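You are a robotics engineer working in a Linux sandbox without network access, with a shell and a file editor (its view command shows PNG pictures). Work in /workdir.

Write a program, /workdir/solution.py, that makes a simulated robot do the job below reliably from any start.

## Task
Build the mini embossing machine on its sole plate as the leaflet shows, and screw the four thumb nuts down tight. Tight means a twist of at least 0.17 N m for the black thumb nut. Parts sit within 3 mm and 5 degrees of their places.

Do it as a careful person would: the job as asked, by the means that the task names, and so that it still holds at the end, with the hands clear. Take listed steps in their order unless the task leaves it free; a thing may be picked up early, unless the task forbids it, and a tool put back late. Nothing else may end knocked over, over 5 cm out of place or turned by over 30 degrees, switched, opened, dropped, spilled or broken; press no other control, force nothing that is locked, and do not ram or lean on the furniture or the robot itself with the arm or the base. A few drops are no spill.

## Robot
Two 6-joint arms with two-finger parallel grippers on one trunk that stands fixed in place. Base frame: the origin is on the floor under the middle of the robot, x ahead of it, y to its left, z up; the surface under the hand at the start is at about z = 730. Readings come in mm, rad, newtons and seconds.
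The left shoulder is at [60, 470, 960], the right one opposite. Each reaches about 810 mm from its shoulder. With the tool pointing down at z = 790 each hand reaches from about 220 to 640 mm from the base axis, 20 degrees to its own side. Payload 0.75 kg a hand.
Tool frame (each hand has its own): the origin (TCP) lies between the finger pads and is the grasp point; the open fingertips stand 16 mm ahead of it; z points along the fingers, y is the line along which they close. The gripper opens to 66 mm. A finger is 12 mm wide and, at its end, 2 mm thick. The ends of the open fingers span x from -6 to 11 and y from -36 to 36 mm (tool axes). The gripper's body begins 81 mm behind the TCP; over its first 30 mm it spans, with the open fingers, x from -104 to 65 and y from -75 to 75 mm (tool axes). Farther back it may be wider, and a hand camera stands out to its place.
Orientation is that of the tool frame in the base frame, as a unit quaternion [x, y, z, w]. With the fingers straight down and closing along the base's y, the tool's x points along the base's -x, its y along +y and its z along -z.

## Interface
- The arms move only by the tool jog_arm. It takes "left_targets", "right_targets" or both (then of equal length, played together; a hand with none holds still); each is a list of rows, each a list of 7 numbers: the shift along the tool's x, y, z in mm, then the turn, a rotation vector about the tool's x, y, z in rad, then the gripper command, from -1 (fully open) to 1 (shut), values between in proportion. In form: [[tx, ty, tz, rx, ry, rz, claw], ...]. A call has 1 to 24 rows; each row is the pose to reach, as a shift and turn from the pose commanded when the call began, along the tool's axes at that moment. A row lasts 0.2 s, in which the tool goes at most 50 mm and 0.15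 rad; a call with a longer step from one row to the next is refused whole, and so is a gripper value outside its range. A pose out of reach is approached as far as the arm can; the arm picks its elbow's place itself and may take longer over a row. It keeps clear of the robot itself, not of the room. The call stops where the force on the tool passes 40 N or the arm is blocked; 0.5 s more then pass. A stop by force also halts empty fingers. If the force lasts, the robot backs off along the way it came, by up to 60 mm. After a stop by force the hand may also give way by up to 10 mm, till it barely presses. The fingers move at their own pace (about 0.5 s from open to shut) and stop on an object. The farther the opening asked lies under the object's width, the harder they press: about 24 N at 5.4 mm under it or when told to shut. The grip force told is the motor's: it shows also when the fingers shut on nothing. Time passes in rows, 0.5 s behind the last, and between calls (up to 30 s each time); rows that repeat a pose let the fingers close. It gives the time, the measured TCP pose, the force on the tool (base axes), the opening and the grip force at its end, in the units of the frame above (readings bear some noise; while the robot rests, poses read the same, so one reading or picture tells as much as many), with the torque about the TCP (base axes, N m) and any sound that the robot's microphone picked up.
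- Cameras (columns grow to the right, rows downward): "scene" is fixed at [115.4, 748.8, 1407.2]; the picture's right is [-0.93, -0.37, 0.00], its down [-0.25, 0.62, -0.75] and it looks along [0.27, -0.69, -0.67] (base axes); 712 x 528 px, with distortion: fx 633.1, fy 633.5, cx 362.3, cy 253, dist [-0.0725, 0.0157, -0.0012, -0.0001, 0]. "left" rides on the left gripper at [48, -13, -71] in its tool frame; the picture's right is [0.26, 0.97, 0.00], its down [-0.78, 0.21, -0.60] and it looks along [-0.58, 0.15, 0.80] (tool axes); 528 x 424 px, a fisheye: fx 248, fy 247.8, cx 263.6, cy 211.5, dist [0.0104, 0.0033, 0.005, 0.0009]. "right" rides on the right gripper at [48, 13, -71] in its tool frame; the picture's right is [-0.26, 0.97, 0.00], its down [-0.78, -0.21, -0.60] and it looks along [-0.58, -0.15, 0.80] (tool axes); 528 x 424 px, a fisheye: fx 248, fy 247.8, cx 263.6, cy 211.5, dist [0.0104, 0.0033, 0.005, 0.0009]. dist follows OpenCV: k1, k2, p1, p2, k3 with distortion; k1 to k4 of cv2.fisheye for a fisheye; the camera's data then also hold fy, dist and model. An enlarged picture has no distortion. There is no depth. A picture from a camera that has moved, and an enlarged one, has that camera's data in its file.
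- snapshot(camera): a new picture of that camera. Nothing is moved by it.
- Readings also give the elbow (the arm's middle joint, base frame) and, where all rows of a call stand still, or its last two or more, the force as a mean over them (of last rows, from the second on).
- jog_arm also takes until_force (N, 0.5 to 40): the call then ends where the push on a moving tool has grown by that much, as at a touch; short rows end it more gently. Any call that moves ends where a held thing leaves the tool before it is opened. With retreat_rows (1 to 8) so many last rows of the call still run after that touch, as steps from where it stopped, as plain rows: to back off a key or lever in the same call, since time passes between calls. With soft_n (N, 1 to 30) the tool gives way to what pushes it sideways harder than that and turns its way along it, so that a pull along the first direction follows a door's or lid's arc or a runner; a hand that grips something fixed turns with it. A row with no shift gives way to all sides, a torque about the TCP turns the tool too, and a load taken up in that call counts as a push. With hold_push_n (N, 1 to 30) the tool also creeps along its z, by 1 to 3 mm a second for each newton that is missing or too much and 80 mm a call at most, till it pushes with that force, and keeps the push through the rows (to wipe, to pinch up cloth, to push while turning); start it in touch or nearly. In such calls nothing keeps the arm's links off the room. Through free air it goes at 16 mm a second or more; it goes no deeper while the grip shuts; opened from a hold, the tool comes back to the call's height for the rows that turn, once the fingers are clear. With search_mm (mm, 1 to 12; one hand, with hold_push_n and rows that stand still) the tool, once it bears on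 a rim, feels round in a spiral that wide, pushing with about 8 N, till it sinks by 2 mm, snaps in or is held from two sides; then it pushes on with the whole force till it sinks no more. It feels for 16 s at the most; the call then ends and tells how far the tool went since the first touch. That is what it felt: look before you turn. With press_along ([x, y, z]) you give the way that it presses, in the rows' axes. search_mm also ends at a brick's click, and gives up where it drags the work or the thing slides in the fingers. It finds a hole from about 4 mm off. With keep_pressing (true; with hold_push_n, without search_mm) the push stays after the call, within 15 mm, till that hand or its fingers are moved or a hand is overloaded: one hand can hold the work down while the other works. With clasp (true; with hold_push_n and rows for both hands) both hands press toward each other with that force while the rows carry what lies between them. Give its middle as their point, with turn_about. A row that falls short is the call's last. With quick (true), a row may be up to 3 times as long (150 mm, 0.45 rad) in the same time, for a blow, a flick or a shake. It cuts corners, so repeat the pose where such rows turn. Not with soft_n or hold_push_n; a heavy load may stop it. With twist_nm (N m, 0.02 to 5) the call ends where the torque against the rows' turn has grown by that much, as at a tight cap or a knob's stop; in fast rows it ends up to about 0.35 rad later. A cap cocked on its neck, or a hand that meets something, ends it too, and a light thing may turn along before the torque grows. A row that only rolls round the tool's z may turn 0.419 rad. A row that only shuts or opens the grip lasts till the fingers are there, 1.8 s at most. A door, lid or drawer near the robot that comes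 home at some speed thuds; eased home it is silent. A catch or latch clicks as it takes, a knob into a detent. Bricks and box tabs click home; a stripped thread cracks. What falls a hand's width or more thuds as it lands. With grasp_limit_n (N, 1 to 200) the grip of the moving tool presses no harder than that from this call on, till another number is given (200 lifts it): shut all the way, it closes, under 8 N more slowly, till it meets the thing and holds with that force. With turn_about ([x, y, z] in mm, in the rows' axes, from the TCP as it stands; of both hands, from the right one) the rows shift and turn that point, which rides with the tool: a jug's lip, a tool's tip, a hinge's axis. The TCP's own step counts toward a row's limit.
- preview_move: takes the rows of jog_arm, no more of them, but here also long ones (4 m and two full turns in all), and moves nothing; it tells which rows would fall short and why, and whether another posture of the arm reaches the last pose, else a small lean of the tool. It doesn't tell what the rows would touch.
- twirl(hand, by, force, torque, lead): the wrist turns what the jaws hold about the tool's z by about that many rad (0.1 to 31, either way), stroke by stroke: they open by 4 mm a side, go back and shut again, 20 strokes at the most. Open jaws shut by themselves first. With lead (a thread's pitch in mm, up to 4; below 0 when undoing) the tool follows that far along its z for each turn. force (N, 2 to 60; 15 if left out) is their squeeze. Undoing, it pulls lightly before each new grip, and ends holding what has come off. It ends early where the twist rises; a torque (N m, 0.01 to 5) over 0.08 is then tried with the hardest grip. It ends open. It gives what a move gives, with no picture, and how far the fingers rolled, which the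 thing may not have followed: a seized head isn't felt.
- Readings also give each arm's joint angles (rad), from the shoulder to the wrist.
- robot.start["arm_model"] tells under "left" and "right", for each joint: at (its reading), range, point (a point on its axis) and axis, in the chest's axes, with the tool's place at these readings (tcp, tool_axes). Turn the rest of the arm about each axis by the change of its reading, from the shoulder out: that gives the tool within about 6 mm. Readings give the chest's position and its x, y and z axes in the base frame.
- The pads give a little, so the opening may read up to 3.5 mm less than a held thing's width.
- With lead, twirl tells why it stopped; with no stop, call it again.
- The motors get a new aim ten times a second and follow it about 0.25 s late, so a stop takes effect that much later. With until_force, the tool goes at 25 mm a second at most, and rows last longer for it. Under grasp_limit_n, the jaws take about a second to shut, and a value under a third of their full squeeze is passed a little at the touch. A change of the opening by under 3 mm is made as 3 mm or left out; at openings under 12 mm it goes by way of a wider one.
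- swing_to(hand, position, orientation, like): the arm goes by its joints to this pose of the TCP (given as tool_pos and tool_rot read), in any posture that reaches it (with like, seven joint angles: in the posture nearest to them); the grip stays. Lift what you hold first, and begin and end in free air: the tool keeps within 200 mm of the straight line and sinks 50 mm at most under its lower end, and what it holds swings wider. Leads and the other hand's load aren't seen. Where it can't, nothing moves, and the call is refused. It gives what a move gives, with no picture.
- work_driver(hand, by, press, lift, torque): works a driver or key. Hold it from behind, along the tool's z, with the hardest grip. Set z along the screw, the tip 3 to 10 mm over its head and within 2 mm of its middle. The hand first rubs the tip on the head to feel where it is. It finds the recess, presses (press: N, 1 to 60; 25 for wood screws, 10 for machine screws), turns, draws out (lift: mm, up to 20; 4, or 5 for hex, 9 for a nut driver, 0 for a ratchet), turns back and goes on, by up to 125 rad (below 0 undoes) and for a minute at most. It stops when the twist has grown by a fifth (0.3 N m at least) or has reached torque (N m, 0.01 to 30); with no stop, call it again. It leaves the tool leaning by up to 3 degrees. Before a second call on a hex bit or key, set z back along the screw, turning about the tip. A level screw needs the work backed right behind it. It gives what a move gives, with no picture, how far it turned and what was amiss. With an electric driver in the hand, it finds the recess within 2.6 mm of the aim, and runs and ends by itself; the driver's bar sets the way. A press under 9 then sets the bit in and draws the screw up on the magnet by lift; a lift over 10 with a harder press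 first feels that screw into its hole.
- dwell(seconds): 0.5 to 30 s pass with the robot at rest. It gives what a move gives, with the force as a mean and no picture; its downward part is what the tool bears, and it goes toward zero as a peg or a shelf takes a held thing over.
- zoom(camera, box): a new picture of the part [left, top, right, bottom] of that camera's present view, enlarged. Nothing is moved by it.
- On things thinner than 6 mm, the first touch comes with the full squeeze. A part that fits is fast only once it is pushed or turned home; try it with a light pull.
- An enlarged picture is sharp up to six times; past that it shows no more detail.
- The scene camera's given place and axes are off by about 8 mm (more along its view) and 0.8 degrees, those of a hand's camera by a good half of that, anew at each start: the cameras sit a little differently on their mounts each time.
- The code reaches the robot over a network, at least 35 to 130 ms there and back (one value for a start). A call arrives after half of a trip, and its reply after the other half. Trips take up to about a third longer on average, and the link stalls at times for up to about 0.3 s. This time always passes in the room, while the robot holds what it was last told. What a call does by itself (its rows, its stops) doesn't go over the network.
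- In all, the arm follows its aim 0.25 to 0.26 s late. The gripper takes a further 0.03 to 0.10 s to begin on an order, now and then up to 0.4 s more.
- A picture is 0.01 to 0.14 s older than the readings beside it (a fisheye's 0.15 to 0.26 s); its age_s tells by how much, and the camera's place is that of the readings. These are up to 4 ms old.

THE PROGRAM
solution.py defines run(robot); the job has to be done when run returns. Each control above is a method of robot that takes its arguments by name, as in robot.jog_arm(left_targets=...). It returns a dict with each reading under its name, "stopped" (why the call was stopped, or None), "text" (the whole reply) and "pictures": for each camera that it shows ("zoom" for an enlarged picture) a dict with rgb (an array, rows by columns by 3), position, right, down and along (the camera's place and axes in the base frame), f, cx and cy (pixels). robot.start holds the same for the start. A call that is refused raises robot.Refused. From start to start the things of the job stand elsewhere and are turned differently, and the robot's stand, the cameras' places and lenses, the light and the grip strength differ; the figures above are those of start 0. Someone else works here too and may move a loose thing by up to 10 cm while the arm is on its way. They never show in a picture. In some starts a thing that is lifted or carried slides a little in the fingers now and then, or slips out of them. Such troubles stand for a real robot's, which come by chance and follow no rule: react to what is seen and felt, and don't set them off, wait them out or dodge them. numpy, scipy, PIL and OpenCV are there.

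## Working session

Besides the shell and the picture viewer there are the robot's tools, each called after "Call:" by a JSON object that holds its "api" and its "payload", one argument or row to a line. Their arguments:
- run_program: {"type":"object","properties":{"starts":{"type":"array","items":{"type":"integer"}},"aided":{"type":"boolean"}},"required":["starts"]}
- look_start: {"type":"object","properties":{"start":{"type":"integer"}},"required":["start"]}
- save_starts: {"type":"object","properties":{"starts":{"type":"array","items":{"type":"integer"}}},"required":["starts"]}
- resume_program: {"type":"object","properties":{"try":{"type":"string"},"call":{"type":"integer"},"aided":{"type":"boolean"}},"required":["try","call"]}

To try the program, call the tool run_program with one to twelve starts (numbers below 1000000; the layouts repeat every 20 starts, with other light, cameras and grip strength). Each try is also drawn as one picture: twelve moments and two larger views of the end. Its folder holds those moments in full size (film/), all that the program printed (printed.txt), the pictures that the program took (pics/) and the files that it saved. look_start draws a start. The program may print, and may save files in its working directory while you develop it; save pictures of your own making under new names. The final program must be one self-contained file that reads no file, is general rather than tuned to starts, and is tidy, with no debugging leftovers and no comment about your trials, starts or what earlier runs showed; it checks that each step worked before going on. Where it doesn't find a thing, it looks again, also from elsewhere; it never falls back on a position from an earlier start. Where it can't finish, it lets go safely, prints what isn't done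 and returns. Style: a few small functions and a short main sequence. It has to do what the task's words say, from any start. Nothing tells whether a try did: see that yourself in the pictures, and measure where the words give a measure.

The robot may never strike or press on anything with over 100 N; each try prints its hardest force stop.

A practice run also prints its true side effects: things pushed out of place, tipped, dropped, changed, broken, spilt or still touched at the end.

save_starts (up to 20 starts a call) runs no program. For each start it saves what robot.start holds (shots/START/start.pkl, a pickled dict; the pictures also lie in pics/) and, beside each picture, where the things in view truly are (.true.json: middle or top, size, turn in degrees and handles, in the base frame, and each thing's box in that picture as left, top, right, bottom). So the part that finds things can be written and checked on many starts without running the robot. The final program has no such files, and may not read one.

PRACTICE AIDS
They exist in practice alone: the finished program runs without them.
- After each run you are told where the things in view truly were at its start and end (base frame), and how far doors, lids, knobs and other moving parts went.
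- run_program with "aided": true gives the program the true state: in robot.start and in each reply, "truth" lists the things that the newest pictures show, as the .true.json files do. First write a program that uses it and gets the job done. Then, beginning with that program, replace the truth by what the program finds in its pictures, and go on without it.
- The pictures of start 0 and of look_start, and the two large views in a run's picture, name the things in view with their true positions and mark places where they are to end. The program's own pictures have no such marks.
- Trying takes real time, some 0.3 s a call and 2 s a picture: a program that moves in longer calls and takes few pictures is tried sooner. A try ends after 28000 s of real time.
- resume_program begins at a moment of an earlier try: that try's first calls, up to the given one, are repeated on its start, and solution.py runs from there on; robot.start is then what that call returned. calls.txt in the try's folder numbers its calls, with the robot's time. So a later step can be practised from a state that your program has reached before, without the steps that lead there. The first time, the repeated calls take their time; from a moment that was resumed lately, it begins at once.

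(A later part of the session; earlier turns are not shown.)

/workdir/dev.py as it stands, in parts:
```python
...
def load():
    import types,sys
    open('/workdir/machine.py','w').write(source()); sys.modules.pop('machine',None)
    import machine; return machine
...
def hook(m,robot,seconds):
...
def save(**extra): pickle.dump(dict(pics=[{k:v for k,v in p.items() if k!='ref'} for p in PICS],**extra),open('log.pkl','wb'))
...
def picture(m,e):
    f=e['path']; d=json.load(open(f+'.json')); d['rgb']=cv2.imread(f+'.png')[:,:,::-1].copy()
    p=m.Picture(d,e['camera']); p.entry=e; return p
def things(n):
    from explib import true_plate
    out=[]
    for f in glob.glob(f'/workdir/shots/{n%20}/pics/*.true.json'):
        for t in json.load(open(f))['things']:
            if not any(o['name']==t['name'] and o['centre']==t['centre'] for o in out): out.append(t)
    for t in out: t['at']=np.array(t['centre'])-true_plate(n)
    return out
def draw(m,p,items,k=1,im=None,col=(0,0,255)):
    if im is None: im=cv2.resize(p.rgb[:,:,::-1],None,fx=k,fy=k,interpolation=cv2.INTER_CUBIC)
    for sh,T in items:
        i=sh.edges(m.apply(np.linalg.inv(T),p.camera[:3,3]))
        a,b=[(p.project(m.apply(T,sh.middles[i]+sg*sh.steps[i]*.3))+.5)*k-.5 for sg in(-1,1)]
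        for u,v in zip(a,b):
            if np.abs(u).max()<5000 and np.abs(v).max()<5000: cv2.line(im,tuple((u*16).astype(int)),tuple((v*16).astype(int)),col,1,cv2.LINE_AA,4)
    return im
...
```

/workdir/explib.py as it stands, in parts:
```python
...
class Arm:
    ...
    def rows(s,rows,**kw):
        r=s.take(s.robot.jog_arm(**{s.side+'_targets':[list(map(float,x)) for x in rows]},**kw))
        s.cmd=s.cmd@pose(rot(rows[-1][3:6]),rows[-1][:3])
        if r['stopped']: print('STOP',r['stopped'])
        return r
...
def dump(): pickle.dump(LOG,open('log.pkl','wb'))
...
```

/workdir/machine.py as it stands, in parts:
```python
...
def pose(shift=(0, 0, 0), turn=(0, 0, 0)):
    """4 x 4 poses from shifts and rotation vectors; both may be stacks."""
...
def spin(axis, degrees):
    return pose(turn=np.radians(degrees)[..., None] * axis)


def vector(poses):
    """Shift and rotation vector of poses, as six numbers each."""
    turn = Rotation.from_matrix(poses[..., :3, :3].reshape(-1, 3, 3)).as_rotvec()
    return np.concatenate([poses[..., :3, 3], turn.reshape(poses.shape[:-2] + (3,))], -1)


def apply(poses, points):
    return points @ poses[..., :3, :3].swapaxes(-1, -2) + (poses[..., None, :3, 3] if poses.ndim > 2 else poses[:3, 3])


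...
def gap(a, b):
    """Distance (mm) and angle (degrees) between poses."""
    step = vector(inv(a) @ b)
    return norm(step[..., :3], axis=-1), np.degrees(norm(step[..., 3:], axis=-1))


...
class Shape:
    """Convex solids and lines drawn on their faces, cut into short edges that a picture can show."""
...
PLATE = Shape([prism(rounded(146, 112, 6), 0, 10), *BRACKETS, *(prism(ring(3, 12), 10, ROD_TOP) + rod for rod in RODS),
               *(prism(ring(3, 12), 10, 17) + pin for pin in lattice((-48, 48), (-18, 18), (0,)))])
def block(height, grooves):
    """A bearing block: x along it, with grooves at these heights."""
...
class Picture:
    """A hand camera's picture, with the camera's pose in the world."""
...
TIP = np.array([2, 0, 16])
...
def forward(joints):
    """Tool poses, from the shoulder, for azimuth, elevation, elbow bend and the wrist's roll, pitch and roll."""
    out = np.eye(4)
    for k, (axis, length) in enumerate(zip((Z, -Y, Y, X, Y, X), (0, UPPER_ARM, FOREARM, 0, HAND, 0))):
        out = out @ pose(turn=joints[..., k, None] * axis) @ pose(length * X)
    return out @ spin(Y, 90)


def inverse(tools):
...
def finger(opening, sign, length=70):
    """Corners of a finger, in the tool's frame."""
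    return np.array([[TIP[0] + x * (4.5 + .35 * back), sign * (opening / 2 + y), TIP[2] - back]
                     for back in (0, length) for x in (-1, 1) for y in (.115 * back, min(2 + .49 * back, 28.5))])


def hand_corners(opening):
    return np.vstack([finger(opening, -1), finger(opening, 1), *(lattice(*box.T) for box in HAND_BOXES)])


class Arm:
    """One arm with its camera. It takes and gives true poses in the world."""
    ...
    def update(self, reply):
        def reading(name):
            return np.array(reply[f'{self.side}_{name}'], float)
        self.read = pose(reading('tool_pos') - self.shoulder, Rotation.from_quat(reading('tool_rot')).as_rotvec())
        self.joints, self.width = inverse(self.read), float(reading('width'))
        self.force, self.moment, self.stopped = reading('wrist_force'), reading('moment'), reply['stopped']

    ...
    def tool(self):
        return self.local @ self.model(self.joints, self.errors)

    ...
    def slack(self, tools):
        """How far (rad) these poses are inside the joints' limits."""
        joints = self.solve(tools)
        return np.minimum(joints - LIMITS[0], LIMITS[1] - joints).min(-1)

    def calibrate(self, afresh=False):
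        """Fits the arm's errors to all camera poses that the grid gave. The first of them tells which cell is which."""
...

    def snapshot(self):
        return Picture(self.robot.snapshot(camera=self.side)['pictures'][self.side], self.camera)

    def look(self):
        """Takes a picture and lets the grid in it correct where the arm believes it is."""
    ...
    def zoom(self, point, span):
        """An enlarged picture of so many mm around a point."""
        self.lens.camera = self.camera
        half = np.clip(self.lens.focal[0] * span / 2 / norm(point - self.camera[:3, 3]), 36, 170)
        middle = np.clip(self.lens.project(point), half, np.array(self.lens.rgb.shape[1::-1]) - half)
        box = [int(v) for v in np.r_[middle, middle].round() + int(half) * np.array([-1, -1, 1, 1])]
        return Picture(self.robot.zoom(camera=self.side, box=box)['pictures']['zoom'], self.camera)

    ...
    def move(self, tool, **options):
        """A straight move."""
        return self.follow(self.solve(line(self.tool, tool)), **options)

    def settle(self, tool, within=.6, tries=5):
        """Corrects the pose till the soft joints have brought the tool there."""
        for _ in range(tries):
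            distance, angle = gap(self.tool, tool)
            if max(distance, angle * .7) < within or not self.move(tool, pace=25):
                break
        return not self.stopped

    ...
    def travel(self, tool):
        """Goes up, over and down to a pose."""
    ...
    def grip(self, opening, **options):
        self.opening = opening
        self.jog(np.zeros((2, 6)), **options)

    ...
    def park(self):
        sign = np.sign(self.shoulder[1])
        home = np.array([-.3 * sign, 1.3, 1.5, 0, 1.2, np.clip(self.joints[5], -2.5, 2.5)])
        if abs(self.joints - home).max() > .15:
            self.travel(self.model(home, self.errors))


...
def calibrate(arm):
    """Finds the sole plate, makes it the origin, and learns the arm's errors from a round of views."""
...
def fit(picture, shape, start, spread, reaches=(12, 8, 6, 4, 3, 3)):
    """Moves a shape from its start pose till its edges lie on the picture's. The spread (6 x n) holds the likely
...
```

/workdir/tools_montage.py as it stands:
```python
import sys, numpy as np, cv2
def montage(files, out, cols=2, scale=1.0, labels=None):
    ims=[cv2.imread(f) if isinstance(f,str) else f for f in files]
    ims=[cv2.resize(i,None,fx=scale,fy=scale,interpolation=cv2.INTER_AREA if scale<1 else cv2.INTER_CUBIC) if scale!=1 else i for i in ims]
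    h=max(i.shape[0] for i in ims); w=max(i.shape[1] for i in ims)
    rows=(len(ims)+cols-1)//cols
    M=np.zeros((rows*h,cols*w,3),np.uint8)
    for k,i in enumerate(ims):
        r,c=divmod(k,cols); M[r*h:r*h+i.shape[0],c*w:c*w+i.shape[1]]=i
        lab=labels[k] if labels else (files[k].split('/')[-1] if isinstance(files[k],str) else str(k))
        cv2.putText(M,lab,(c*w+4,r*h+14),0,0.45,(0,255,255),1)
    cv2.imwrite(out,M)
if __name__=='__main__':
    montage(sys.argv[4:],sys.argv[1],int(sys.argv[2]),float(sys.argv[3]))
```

View /workdir/tmp/m.png

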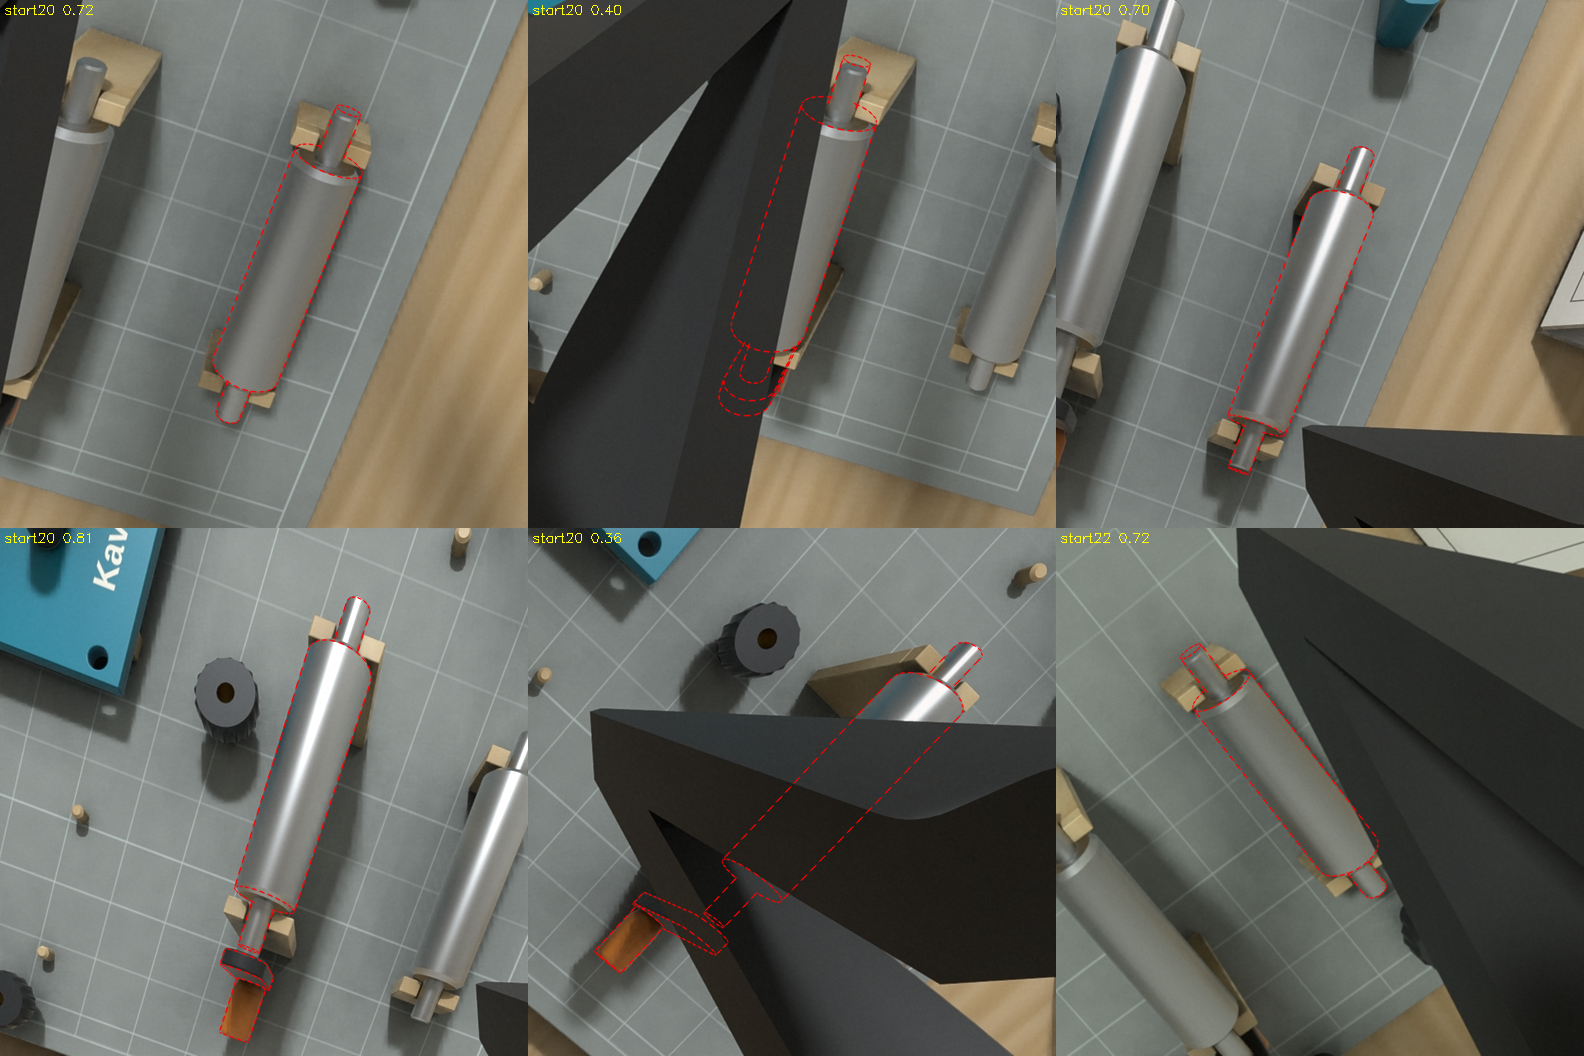

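```bash
cd /workdir && python3 - <<'EOF'
p='/workdir/src/d_arm.py'; s=open(p).read()
s=s.replace('''def hand_corners(opening):''','''FINGERS = {sign: Shape([finger(0, sign)]) for sign in (-1, 1)}


def hand_corners(opening):''')
s=s.replace('''    def snapshot(self):
        return Picture(self.robot.snapshot(camera=self.side)['pictures'][self.side], self.camera)
''','''    def picture(self, data):
        picture = Picture(data, self.camera)
        picture.blockers = [(shape, self.tool @ pose(sign * self.width / 2 * Y)) for sign, shape in FINGERS.items()]
        return picture

    def snapshot(self):
        return self.picture(self.robot.snapshot(camera=self.side)['pictures'][self.side])
''')
s=s.replace("return Picture(self.robot.zoom(camera=self.side, box=box)['pictures']['zoom'], self.camera)","return self.picture(self.robot.zoom(camera=self.side, box=box)['pictures']['zoom'])")
open(p,'w').write(s)
p='/workdir/dev.py'; s=open(p).read()
s=s.replace("def things(n):","""def checkpoint(robot,name,state):
    import copyreg
    class P(pickle.Pickler):
        def persistent_id(s,o): return 'robot' if isinstance(o,Proxy) else None
    with open(f'state_{robot.n}.pkl','wb') as f: P(f).dump(state)
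    print(f'[checkpoint {name}: call {robot.n}, t={robot.t:.0f}]')
def restore(robot,run,call):
    class U(pickle.Unpickler):
        def persistent_load(s,i): return robot
    robot.n=call
    return U(open(f'/workdir/runs/{run}/state_{call}.pkl','rb')).load()
def things(n):""")
s=s.replace("p=m.Picture(d,e['camera']); p.entry=e; return p","p=m.Picture(d,e['camera']); p.entry=e; p.blockers=[(sh,e['tool']@m.pose(sg*e['opening']/2*m.Y)) for sg,sh in m.FINGERS.items()]; return p")
open(p,'w').write(s)
EOF
python3 dev.py; cat > solution.py <<'EOF'
import sys,os; os.environ['OPENBLAS_NUM_THREADS']='1'; sys.path.insert(0,'/workdir')
import dev,machine as m,numpy as np,time,cv2
from machine import *
FREE=np.diag([3,3,3,.08,.08,.08]); FLAT=np.diag([5,5,.5,.003,.003,.1])
def show(p,items,name): cv2.imwrite(name+'.png',dev.draw(m,p,items))
def rep(a,tag,goal=None):
    print(f'{tag}: t={a.robot.t:.1f} tool',a.tool[:3,3],'F',a.force,'M',a.moment,'w',a.width,a.stopped, '' if goal is None else ('err',(a.tool[:3,3]-goal[:3,3]).round(2).tolist(),round(float(gap(a.tool,goal)[1]),2)))
def grasp(point,yaw,lean): return pose(point)@spin(Z,yaw)@spin(Y,180+lean)@pose(-TIP)
def run(robot):
    robot=dev.hook(m,robot,600); t0=time.time()
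    try:
        a=Arm(robot,'right'); l=Arm(robot,'left'); l.park(); calibrate(a); dev.checkpoint(robot,'cal',a)
        t=[t for t in dev.things(0) if 'teal b' in t['name'] and t['at'][1]<0][0]; sh=block(20,[20])
        T=pose(t['at'])@spin(Z,t['yaw']+90)@pose(-sh.middle); goal=pose([0,-46,10])
        best=None
        for flip in (0,180):
          for yaw in (0,180):
            for lean in (0,-5,5,-10,10):
                G=grasp([0,0,8],yaw,lean); g=goal@spin(Z,flip); s=min(a.slack(T@G),a.slack(g@G),a.slack(pose(110*Z)@g@G))-abs(lean)*.02
                if best is None or s>best[0]: best=s,G,g,yaw,lean
        s,G,goal,yaw,lean=best; print(s,yaw,lean)
        a.grip(32); a.travel(T@G@pose(-45*Z)); rep(a,'hover'); a.look(); p=a.zoom(apply(T,sh.middle),130); T2,sc=fit(p,sh,T,FLAT); print(sc,vector(inv(T)@T2)); show(p,[(sh,T2)],'a0'); T=T2
        a.settle(T@G@pose(-20*Z),1); rep(a,'pre',T@G@pose(-20*Z)); a.move(T@G,pace=15); rep(a,'down',T@G); a.settle(T@G); rep(a,'settled',T@G)
        a.grip(0); rep(a,'shut'); print(robot.last['text'])
        held=inv(a.tool)@T; a.load=apply(held,sh.corners)
        a.move(pose(30*Z)@a.tool,pace=15); rep(a,'lifted')
        def inhand(name):
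            p=a.zoom(apply(a.tool@held,sh.middle),120); P,sc=fit(p,sh,a.tool@held,FREE); h=inv(a.tool)@P; v=vector(inv(held)@h); print(name,round(sc,2),v[:3],np.degrees(v[3:])); show(p,[(sh,P),(PLATE,np.eye(4))]+p.blockers,name); return h
        held=inhand('a1')
        up=pose([0,0,104])@goal
        a.travel(pose(10*Z)@up@inv(held)); rep(a,'over'); c=a.camera; p=a.look(); print('fix',vector(inv(c)@a.camera)); show(p,[(PLATE,np.eye(4))],'a2'); held=inhand('a3')
        a.settle(up@inv(held),.4,6); rep(a,'set',up@inv(held)); c=a.camera; a.look(); print('fix',vector(inv(c)@a.camera)); held=inhand('a4'); a.settle(up@inv(held),.4,6); rep(a,'set',up@inv(held))
        dev.checkpoint(robot,'above',(a,held,goal))
        for z in (100,96,92,86):
            g=pose([0,0,z])@goal@inv(held); a.move(g,pace=4); rep(a,f'z{z}',g)
        held=inhand('a5')
        if (a.tool@held)[2,3]<103:
            for z in (60,30,10,0,-2):
                g=pose([0,0,z])@goal@inv(held); a.move(g,pace=8); rep(a,f'z{z}',g)
            held=inhand('a6'); a.grip(30); rep(a,'open'); a.move(pose(40*Z)@a.tool,pace=15); a.look(); p=a.zoom(apply(goal,sh.middle),130); P,sc=fit(p,sh,goal,FREE); print(sc,vector(inv(goal)@P)); show(p,[(sh,P)],'a7')
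    finally:
        dev.save(); print('real',round(time.time()-t0),'cpu',round(time.process_time()))
EOF
```

```text
(no output)
```

Call:
{"api": "run_program", "payload": {
  "starts": [0]
}}

```text
start 0: the program ran to its end; ended at 89 s after 72 calls; force stops 0; side effects: none; picture: runs/012_start0/film.png
truly, at the start (base frame, mm): teal bearing block middle [291.0, 74.0, 757.0], turned -5.0 degrees; teal bearing block middle [495.0, -109.0, 757.0], turned 16.0 degrees; cream bearing block middle [515.0, 108.0, 768.0], turned -50.0 degrees; cream bearing block middle [379.0, 214.0, 768.0], turned 155.0 degrees; orange bearing block middle [530.0, 201.0, 759.0], turned -26.0 degrees; orange bearing block middle [409.0, 311.0, 759.0], turned -7.0 degrees; plain steel roller middle [506.0, -245.0, 769.0], turned -90.0 degrees; roller with crank middle [435.0, -261.0, 780.0], turned -90.0 degrees; cream feed bed middle [537.0, 308.0, 762.0], turned -135.0 degrees; cream feed bed middle [372.0, 404.0, 754.0], turned 86.0 degrees; teal machine hood middle [315.0, -170.0, 768.0], turned -90.0 degrees; black thumb nut middle [342.0, -401.0, 740.0], turned 149.0 degrees; black thumb nut middle [410.0, -397.0, 740.0], turned 100.0 degrees; black thumb nut middle [394.0, -214.0, 757.0], turned -91.0 degrees; black thumb nut middle [338.0, -349.0, 757.0], turned 78.0 degrees; sole plate middle [415.0, 5.0, 802.0], turned -90.0 degrees
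truly, at the end (base frame, mm): teal bearing block middle [291.0, 74.0, 757.0], turned -5.0 degrees; teal bearing block middle [416.0, -41.0, 767.0], turned -90.0 degrees; cream bearing block middle [515.0, 108.0, 768.0], turned -50.0 degrees; cream bearing block middle [379.0, 214.0, 768.0], turned 155.0 degrees; orange bearing block middle [530.0, 201.0, 759.0], turned -26.0 degrees; orange bearing block middle [409.0, 311.0, 759.0], turned -7.0 degrees; plain steel roller middle [506.0, -245.0, 769.0], turned -90.0 degrees; roller with crank middle [435.0, -261.0, 780.0], turned -90.0 degrees; cream feed bed middle [537.0, 308.0, 762.0], turned -135.0 degrees; cream feed bed middle [372.0, 404.0, 754.0], turned 87.0 degrees; teal machine hood middle [315.0, -170.0, 768.0], turned -90.0 degrees; black thumb nut middle [342.0, -401.0, 740.0], turned 149.0 degrees; black thumb nut middle [410.0, -397.0, 740.0], turned 100.0 degrees; black thumb nut middle [394.0, -214.0, 757.0], turned -91.0 degrees; black thumb nut middle [338.0, -349.0, 757.0], turned 78.0 degrees; sole plate middle [415.0, 5.0, 802.0], turned -90.0 degrees
ean force: [-8.28, -7.21, 3.9]
right_moment: [-0.25, 0.33, 0.0]
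right_width: 13.4
right_grasp_force: 23.5
right_joint angles: [0.689, 0.976, 0.0, 0.967, 0.012, 1.178, 1.974]
right_elbow: [277.0, -290.9, 1079.0]
right joints allow a turn about the tool's z of: [1.047, -4.887]
chest position: [-0.1, 0.1, 960.0]
chest axes: [[1.0, 0.0, 0.0], [0.0, 1.0, 0.0], [0.0, 0.0, 1.0]]
lifted: t=52.1 tool [  75.62 -120.96   29.47] F [ 2.8  2.2 -7. ] M [ 0.19 -0.2  -0.03] w 13.4 None 
a1 0.92 [ 0.19 -0.39  0.08] [-0.12 -0.24 -0.09]
over: t=62.1 tool [ -2.71 -45.26 149.53] F [15.  18.8  1.9] M [-0.3   0.22 -0.02] w 13.4 None 
fix [-0.21 -0.44  0.23 -0.   -0.    0.  ]
a3 0.92 [0.15 0.72 0.32] [2.24 0.14 0.13]
set: t=68.2 tool [ -2.67 -45.81 134.64] F [-8.2 -9.3 -0.2] M [ 0.22 -0.06  0.02] w 13.4 None ('err', [-0.07, -0.33, -2.07], 0.36)
fix [-0.08 -0.16  0.35 -0.   -0.    0.  ]
a4 0.92 [0.06 0.06 0.11] [ 0.05 -0.06  0.01]
set: t=74.3 tool [ -3.22 -45.86 138.25] F [-7.5 -9.  -5.3] M [ 0.38 -0.19 -0.02] w 13.4 None ('err', [-0.58, -0.36, 1.64], 0.38)
[checkpoint above: call 57, t=74]
z100: t=75.4 tool [ -1.13 -44.26 137.29] F [ 8.6 11.9  1.8] M [-0.3   0.19 -0.07] w 13.4 None ('err', [1.51, 1.25, 4.69], 0.3)
z96: t=76.8 tool [ -2.76 -45.54 126.5 ] F [ 9.7 12.9 -0.1] M [-0.18  0.3  -0.02] w 13.4 None ('err', [-0.12, -0.04, -2.11], 0.2)
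z92: t=77.8 tool [ -2.86 -45.74 124.8 ] F [12.7 16.4  0.9] M [-0.24  0.3  -0.02] w 13.4 None ('err', [-0.22, -0.23, 0.19], 0.2)
z86: t=78.9 tool [ -2.17 -45.23 124.87] F [-12.2 -15.1  -3.5] M [ 0.24 -0.32 -0.03] w 13.4 None ('err', [0.47, 0.27, 6.27], 0.45)
a5 0.91 [-0.01 -0.02  0.05] [-0.    0.07 -0.  ]
z60: t=80.8 tool [ -2.23 -45.28  98.87] F [-13.8 -17.6  -1.2] M [ 0.34 -0.18 -0.02] w 13.4 None ('err', [0.42, 0.21, 6.31], 0.49)
z30: t=82.6 tool [ -3.1  -45.3   62.84] F [-12.4 -14.7   2.3] M [-0.11  0.15  0.05] w 13.4 None ('err', [-0.45, 0.18, 0.28], 0.2)
z10: t=84.0 tool [ -1.77 -44.55  44.69] F [3.  3.5 5.9] M [-0.34  0.24 -0.02] w 13.4 None ('err', [0.88, 0.94, 2.13], 0.39)
z0: t=85.1 tool [ -2.1  -45.72  32.93] F [ -9.3 -10.1   6.7] M [-0.24  0.23 -0.02] w 13.4 None ('err', [0.55, -0.24, 0.37], 0.09)
z-2: t=86.1 tool [ -1.7  -45.12  32.62] F [-5.4 -6.   8.7] M [-0.22  0.28  0.02] w 13.4 None ('err', [0.96, 0.36, 2.07], 0.17)
a6 0.79 [-0.11 -0.7   0.02] [-2.25 -0.13 -0.16]
open: t=87.8 tool [ -1.5  -44.82  32.41] F [ 7.5 10.   0. ] M [-0.35  0.18 -0.01] w 30.6 None 
0.6819188597170438 [ 1.04 -0.43  0.19  0.03  0.   -0.  ]
real 118 cpu 3
```

```bash
cd /workdir && head -c 2500 runs/012_start0/printed.txt; R=runs/012_start0; python3 tools_montage.py tmp/m.png 3 1 $R/a0.png $R/a1.png $R/a2.png $R/a4.png $R/a6.png $R/a7.png; tail -5 $R/calls.txt
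```

```text
[checkpoint cal: call 19, t=33]
0.22397401288063362 180 0
hover: t=38.5 tool [  82.07 -114.4    73.23] F [4.8 2.6 4.2] M [-0.15  0.35  0.02] w 32.0 None 
0.8717384748546149 [-0.28 -0.35  0.17  0.   -0.    0.01]
pre: t=43.7 tool [  78.6  -117.65   38.32] F [14.6 13.1 -2.5] M [-0.12  0.31 -0.02] w 32.0 None ('err', [-2.41, -1.55, -5.86], 0.76)
down: t=44.7 tool [  84.36 -113.69   38.24] F [0.  0.1 2.2] M [-0.23  0.25 -0.03] w 32.0 None ('err', [3.36, 2.4, 14.07], 1.24)
settled: t=49.6 tool [  80.28 -117.     23.5 ] F [-16.5 -13.3   3.5] M [-0.08  0.04  0.01] w 32.0 None ('err', [-0.73, -0.91, -0.67], 0.52)
shut: t=50.7 tool [  81.07 -116.4    23.28] F [-4.6 -5.2  4.9] M [-0.25  0.33  0.  ] w 13.4 None 
time_s: 50.7
left_tool_pos: [450.8, 348.8, 995.0]
left_tool_rot: [-0.288, 0.954, -0.049, 0.064]
left_wrist_force: [1.8, -0.9, -0.5]
left_mean force: [2.73, -0.8, -0.77]
left_moment: [-0.02, 0.02, 0.02]
left_width: 65.9
left_grasp_force: 0.0
left_joint angles: [0.295, 0.082, 0.0, 1.698, 0.012, 1.203, 0.876]
left_elbow: [140.0, 445.9, 1254.0]
right_tool_pos: [494.9, -108.6, 770.1]
right_tool_rot: [0.601, 0.8, 0.011, -0.002]
right_wrist_force: [-4.6, -5.2, 4.9]
right_mean force: [-8.28, -7.21, 3.9]
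right_moment: [-0.25, 0.33, 0.0]
right_width: 13.4
right_grasp_force: 23.5
right_joint angles: [0.689, 0.976, 0.0, 0.967, 0.012, 1.178, 1.974]
right_elbow: [277.0, -290.9, 1079.0]
right joints allow a turn about the tool's z of: [1.047, -4.887]
chest position: [-0.1, 0.1, 960.0]
chest axes: [[1.0, 0.0, 0.0], [0.0, 1.0, 0.0], [0.0, 0.0, 1.0]]
lifted: t=52.1 tool [  75.62 -120.96   29.47] F [ 2.8  2.2 -7. ] M [ 0.19 -0.2  -0.03] w 13.4 None 
a1 0.92 [ 0.19 -0.39  0.08] [-0.12 -0.24 -0.09]
over: t=62.1 tool [ -2.71 -45.26 149.53] F [15.  18.8  1.9] M [-0.3   0.22 -0.02] w 13.4 None 
fix [-0.21 -0.44  0.23 -0.   -0.    0.  ]
a3 0.92 [0.15 0.72 0.32] [2.24 0.14 0.13]
set: t=68.2 tool [ -2.67 -45.81 134.64] F [-8.2 -9.3 -0.2] M [ 0.22 -0.06  0.02] w 13.4 None ('err', [-0.07, -0.33, -2.07], 0.36)
fix [-0.08 -0.16  0.35 -0.   -0.    0.  ]
a4 0.92 [0.06 0.06 0.11] [ 0.05 -0.06  0.01]
set: t=74.3 tool [ -3.22 -45.86 138.25] F [-7.5 -9.  -5.3] M [ 0.38 -0.19 -0.02] w 13.4 None ('err', [-0.58, -0.36, 1.64], 0.38)
[checkpoint above: call 57, t=74]
z100: t=75.4 tool [ -1.13 -44.26 137.29] F [ 8.6 11.9  1.8] M [-0.3   0.19 -0.07] w 13.4 None ('err', [1.51, 1.25, 4.69], 0.3)
z96: t=76.8 tool [ -2.76 -45.54 126.5 ] F [ 9.7 12.9 -0.1] M [-0.18  0.3  -0.02] w 13.4 None ('err', [-0.12, -068 86.1 s zoom
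69 87.8 s jog_arm
70 89.1 s jog_arm
71 89.2 s snapshot
72 89.3 s zoom
```

View /workdir/tmp/m.png

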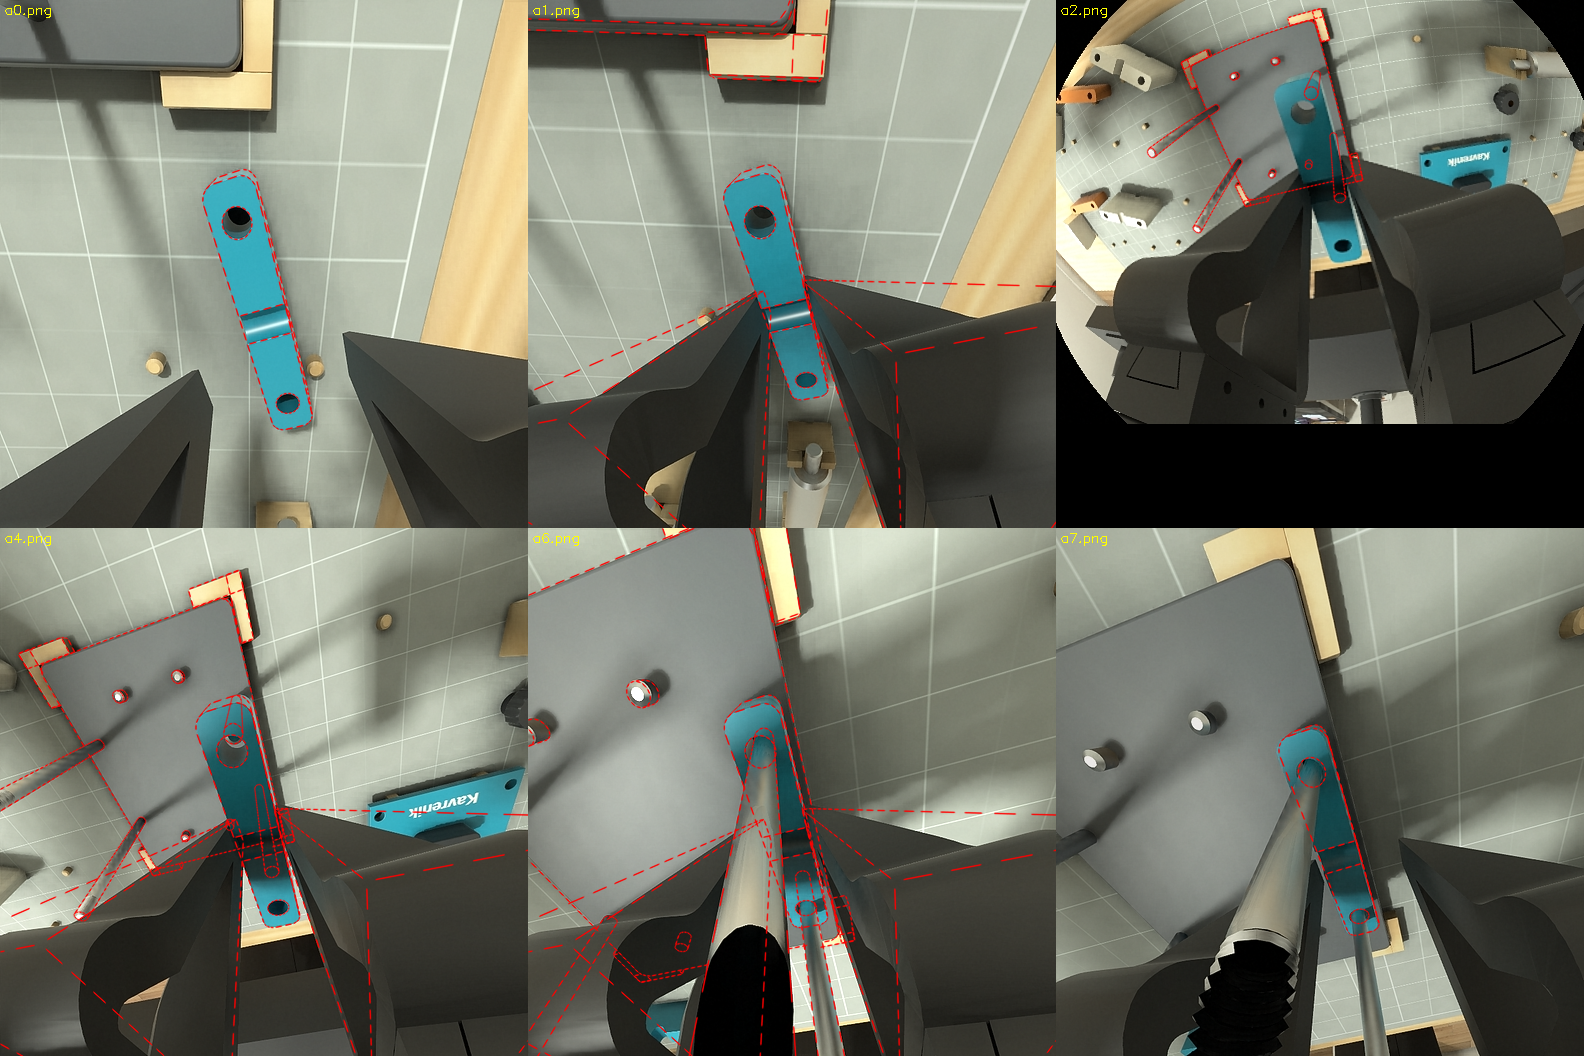

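```bash
cd /workdir
cat > solution.py <<'EOF'
import sys,os; os.environ['OPENBLAS_NUM_THREADS']='1'; sys.path.insert(0,'/workdir')
import dev,machine as m,numpy as np,time,cv2
from machine import *
def run(robot):
    robot=dev.hook(m,robot,600); t0=time.time(); D=[]
    try:
        A=[Arm(robot,s) for s in ('left','right')]; C=[a.read.copy() for a in A]
        def go(q,n=1,tag='',hold=0):
            kw={}
            for k,a in enumerate(A):
                qq=q*([1,1,1,1,1,1] if k else [-1,1,1,-1,1,-1]); c=inverse(C[k])
                T=forward(np.linspace(c,qq,n+1)[1:]); rows=[[*map(float,v),-1.] for v in vector(inv(C[k])@T)]; kw[a.side+'_targets']=rows+rows[-1:]*hold; C[k]=T[-1]
            r=robot.jog_arm(**kw)
            for k,a in enumerate(A):
                a.update(r); D.append(dict(tag=tag,k=k,t=r['time_s'],c=inverse(C[k]),q=a.joints,raw=r[a.side+'_joint angles'],F=a.force,M=a.moment,read=a.read,cmd=C[k],stopped=r['stopped']))
        q0=np.array([.2,.6,1.0,.2,1.4,.5])
        go(q0,20,'go')
        for i in range(6): go(q0,1,'wait')
        q=q0.copy()
        for sg,n in ((1,20),(-1,30),(1,20)):
            for i in range(n): q=q+sg*.003*np.array([1,1,1,2,2,2]); go(q,1,'small')
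        for i in range(4): go(q,5,'wait')
        for sg,n in ((-1,8),(1,8)):
            for i in range(n): q=q+sg*.012*np.array([1,1,1,2,2,2]); go(q,1,'mid')
        rng=np.random.default_rng(1)
        for i in range(30):
            q=q0+rng.uniform(-.06,.06,6); go(q,3,'rand',hold=1); go(q,1,'wait')
        q0=np.array([.5,1.1,1.7,-.4,1.,-.5]); go(q0,15,'go')
        for i in range(20):
            q=q0+rng.uniform(-.06,.06,6); go(q,3,'rand',hold=1); go(q,1,'wait')
    finally:
        dev.save(D=D); print('real',round(time.time()-t0),'cpu',round(time.process_time()))
EOF
```

```text
(no output)
```

Call:
{"api": "run_program", "payload": {
  "starts": [0,22]
}}

```text
start 0: the program ran to its end; ended at 196 s after 198 calls; force stops 0; side effects: none; picture: runs/013_start0/film.png
truly, at the start (base frame, mm): teal bearing block middle [291.0, 74.0, 757.0], turned -5.0 degrees; teal bearing block middle [495.0, -109.0, 757.0], turned 16.0 degrees; cream bearing block middle [515.0, 108.0, 768.0], turned -50.0 degrees; cream bearing block middle [379.0, 214.0, 768.0], turned 155.0 degrees; orange bearing block middle [530.0, 201.0, 759.0], turned -26.0 degrees; orange bearing block middle [409.0, 311.0, 759.0], turned -7.0 degrees; plain steel roller middle [506.0, -245.0, 769.0], turned -90.0 degrees; roller with crank middle [435.0, -261.0, 780.0], turned -90.0 degrees; cream feed bed middle [537.0, 308.0, 762.0], turned -135.0 degrees; cream feed bed middle [372.0, 404.0, 754.0], turned 86.0 degrees; teal machine hood middle [315.0, -170.0, 768.0], turned -90.0 degrees; black thumb nut middle [342.0, -401.0, 740.0], turned 149.0 degrees; black thumb nut middle [410.0, -397.0, 740.0], turned 100.0 degrees; black thumb nut middle [394.0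, -214.0, 757.0], turned -91.0 degrees; black thumb nut middle [338.0, -349.0, 757.0], turned 78.0 degrees; sole plate middle [415.0, 5.0, 802.0], turned -90.0 degrees
truly, at the end (base frame, mm): teal bearing block middle [291.0, 74.0, 757.0], turned -5.0 degrees; teal bearing block middle [495.0, -109.0, 757.0], turned 16.0 degrees; cream bearing block middle [515.0, 108.0, 768.0], turned -50.0 degrees; cream bearing block middle [379.0, 214.0, 768.0], turned 155.0 degrees; orange bearing block middle [530.0, 201.0, 759.0], turned -26.0 degrees; orange bearing block middle [409.0, 311.0, 759.0], turned -7.0 degrees; plain steel roller middle [506.0, -245.0, 769.0], turned -90.0 degrees; roller with crank middle [435.0, -261.0, 780.0], turned -90.0 degrees; cream feed bed middle [537.0, 308.0, 762.0], turned -135.0 degrees; cream feed bed middle [372.0, 404.0, 754.0], turned 86.0 degrees; teal machine hood middle [315.0, -170.0, 768.0], turned -90.0 degrees; black thumb nut middle [342.0, -401.0, 740.0], turned 149.0 degrees; black thumb nut middle [410.0, -397.0, 740.0], turned 100.0 degrees; black thumb nut middle [394.0, -214.0, 757.0], turned -91.0 degrees; black thumb nut middle [338.0, -349.0, 757.0], turned 78.0 degrees; yellow t-shirt middle [585.0, 516.0, 758.0], its own corners (two of the hem, then the upper outer ends) [[648.0, 498.0, 732.0], [619.0, 585.0, 732.0], [589.0, 612.0, 731.0], [629.0, 434.0, 731.0]], the middle of its top edge [485.0, 537.0, 732.0], 21% lying open
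real 148 cpu 1

start 22: the program ran to its end; ended at 203 s after 198 calls; force stops 1, the hardest at 40 N; side effects: none; picture: runs/013_start22/film.png
truly, at the start (base frame, mm): teal bearing block middle [388.0, 131.0, 757.0], turned -18.0 degrees; teal bearing block middle [560.0, -80.0, 757.0], turned -91.0 degrees; cream bearing block middle [639.0, 50.0, 768.0], turned -167.0 degrees; cream bearing block middle [399.0, 308.0, 768.0], turned 61.0 degrees; orange bearing block middle [605.0, 365.0, 759.0], turned 96.0 degrees; orange bearing block middle [678.0, 248.0, 737.0], turned -1.0 degrees; plain steel roller middle [606.0, -245.0, 769.0], turned -90.0 degrees; roller with crank middle [535.0, -261.0, 780.0], turned -90.0 degrees; cream feed bed middle [526.0, 285.0, 762.0], turned -87.0 degrees; cream feed bed middle [499.0, 373.0, 762.0], turned 16.0 degrees; teal machine hood middle [415.0, -170.0, 768.0], turned -90.0 degrees; black thumb nut middle [615.0, -333.0, 757.0], turned 158.0 degrees; black thumb nut middle [498.0, -341.0, 757.0], turned 176.0 degrees; black thumb nut middle [471.0, -385.0, 740.0], turned 115.0 degrees; black thumb nut middle [550.0, -364.0, 757.0], turned -74.0 degrees; embossing machine board middle [490.0, 5.0, 764.0], turned -90.0 degrees
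truly, at the end (base frame, mm): teal bearing block middle [389.0, 131.0, 757.0], turned -18.0 degrees; teal bearing block middle [561.0, -80.0, 757.0], turned -90.0 degrees; cream bearing block middle [640.0, 50.0, 768.0], turned -166.0 degrees; cream bearing block middle [399.0, 308.0, 768.0], turned 61.0 degrees; orange bearing block middle [605.0, 365.0, 759.0], turned 96.0 degrees; orange bearing block middle [678.0, 248.0, 737.0], turned -27.0 degrees; plain steel roller middle [607.0, -245.0, 769.0], turned -90.0 degrees; roller with crank middle [536.0, -259.0, 781.0], turned -90.0 degrees; cream feed bed middle [496.0, 214.0, 762.0], turned -88.0 degrees; cream feed bed middle [499.0, 373.0, 762.0], turned 16.0 degrees; teal machine hood middle [416.0, -170.0, 768.0], turned -90.0 degrees; black thumb nut middle [617.0, -333.0, 757.0], turned 158.0 degrees; black thumb nut middle [500.0, -341.0, 757.0], turned 176.0 degrees; black thumb nut middle [471.0, -385.0, 740.0], turned 115.0 degrees; black thumb nut middle [552.0, -364.0, 757.0], turned -74.0 degrees; yellow t-shirt middle [685.0, 516.0, 758.0], its own corners (two of the hem, then the upper outer ends) [[748.0, 498.0, 732.0], [719.0, 585.0, 732.0], [689.0, 612.0, 731.0], [729.0, 434.0, 731.0]], the middle of its top edge [585.0, 537.0, 732.0], 21% lying open
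real 203 cpu 1
```

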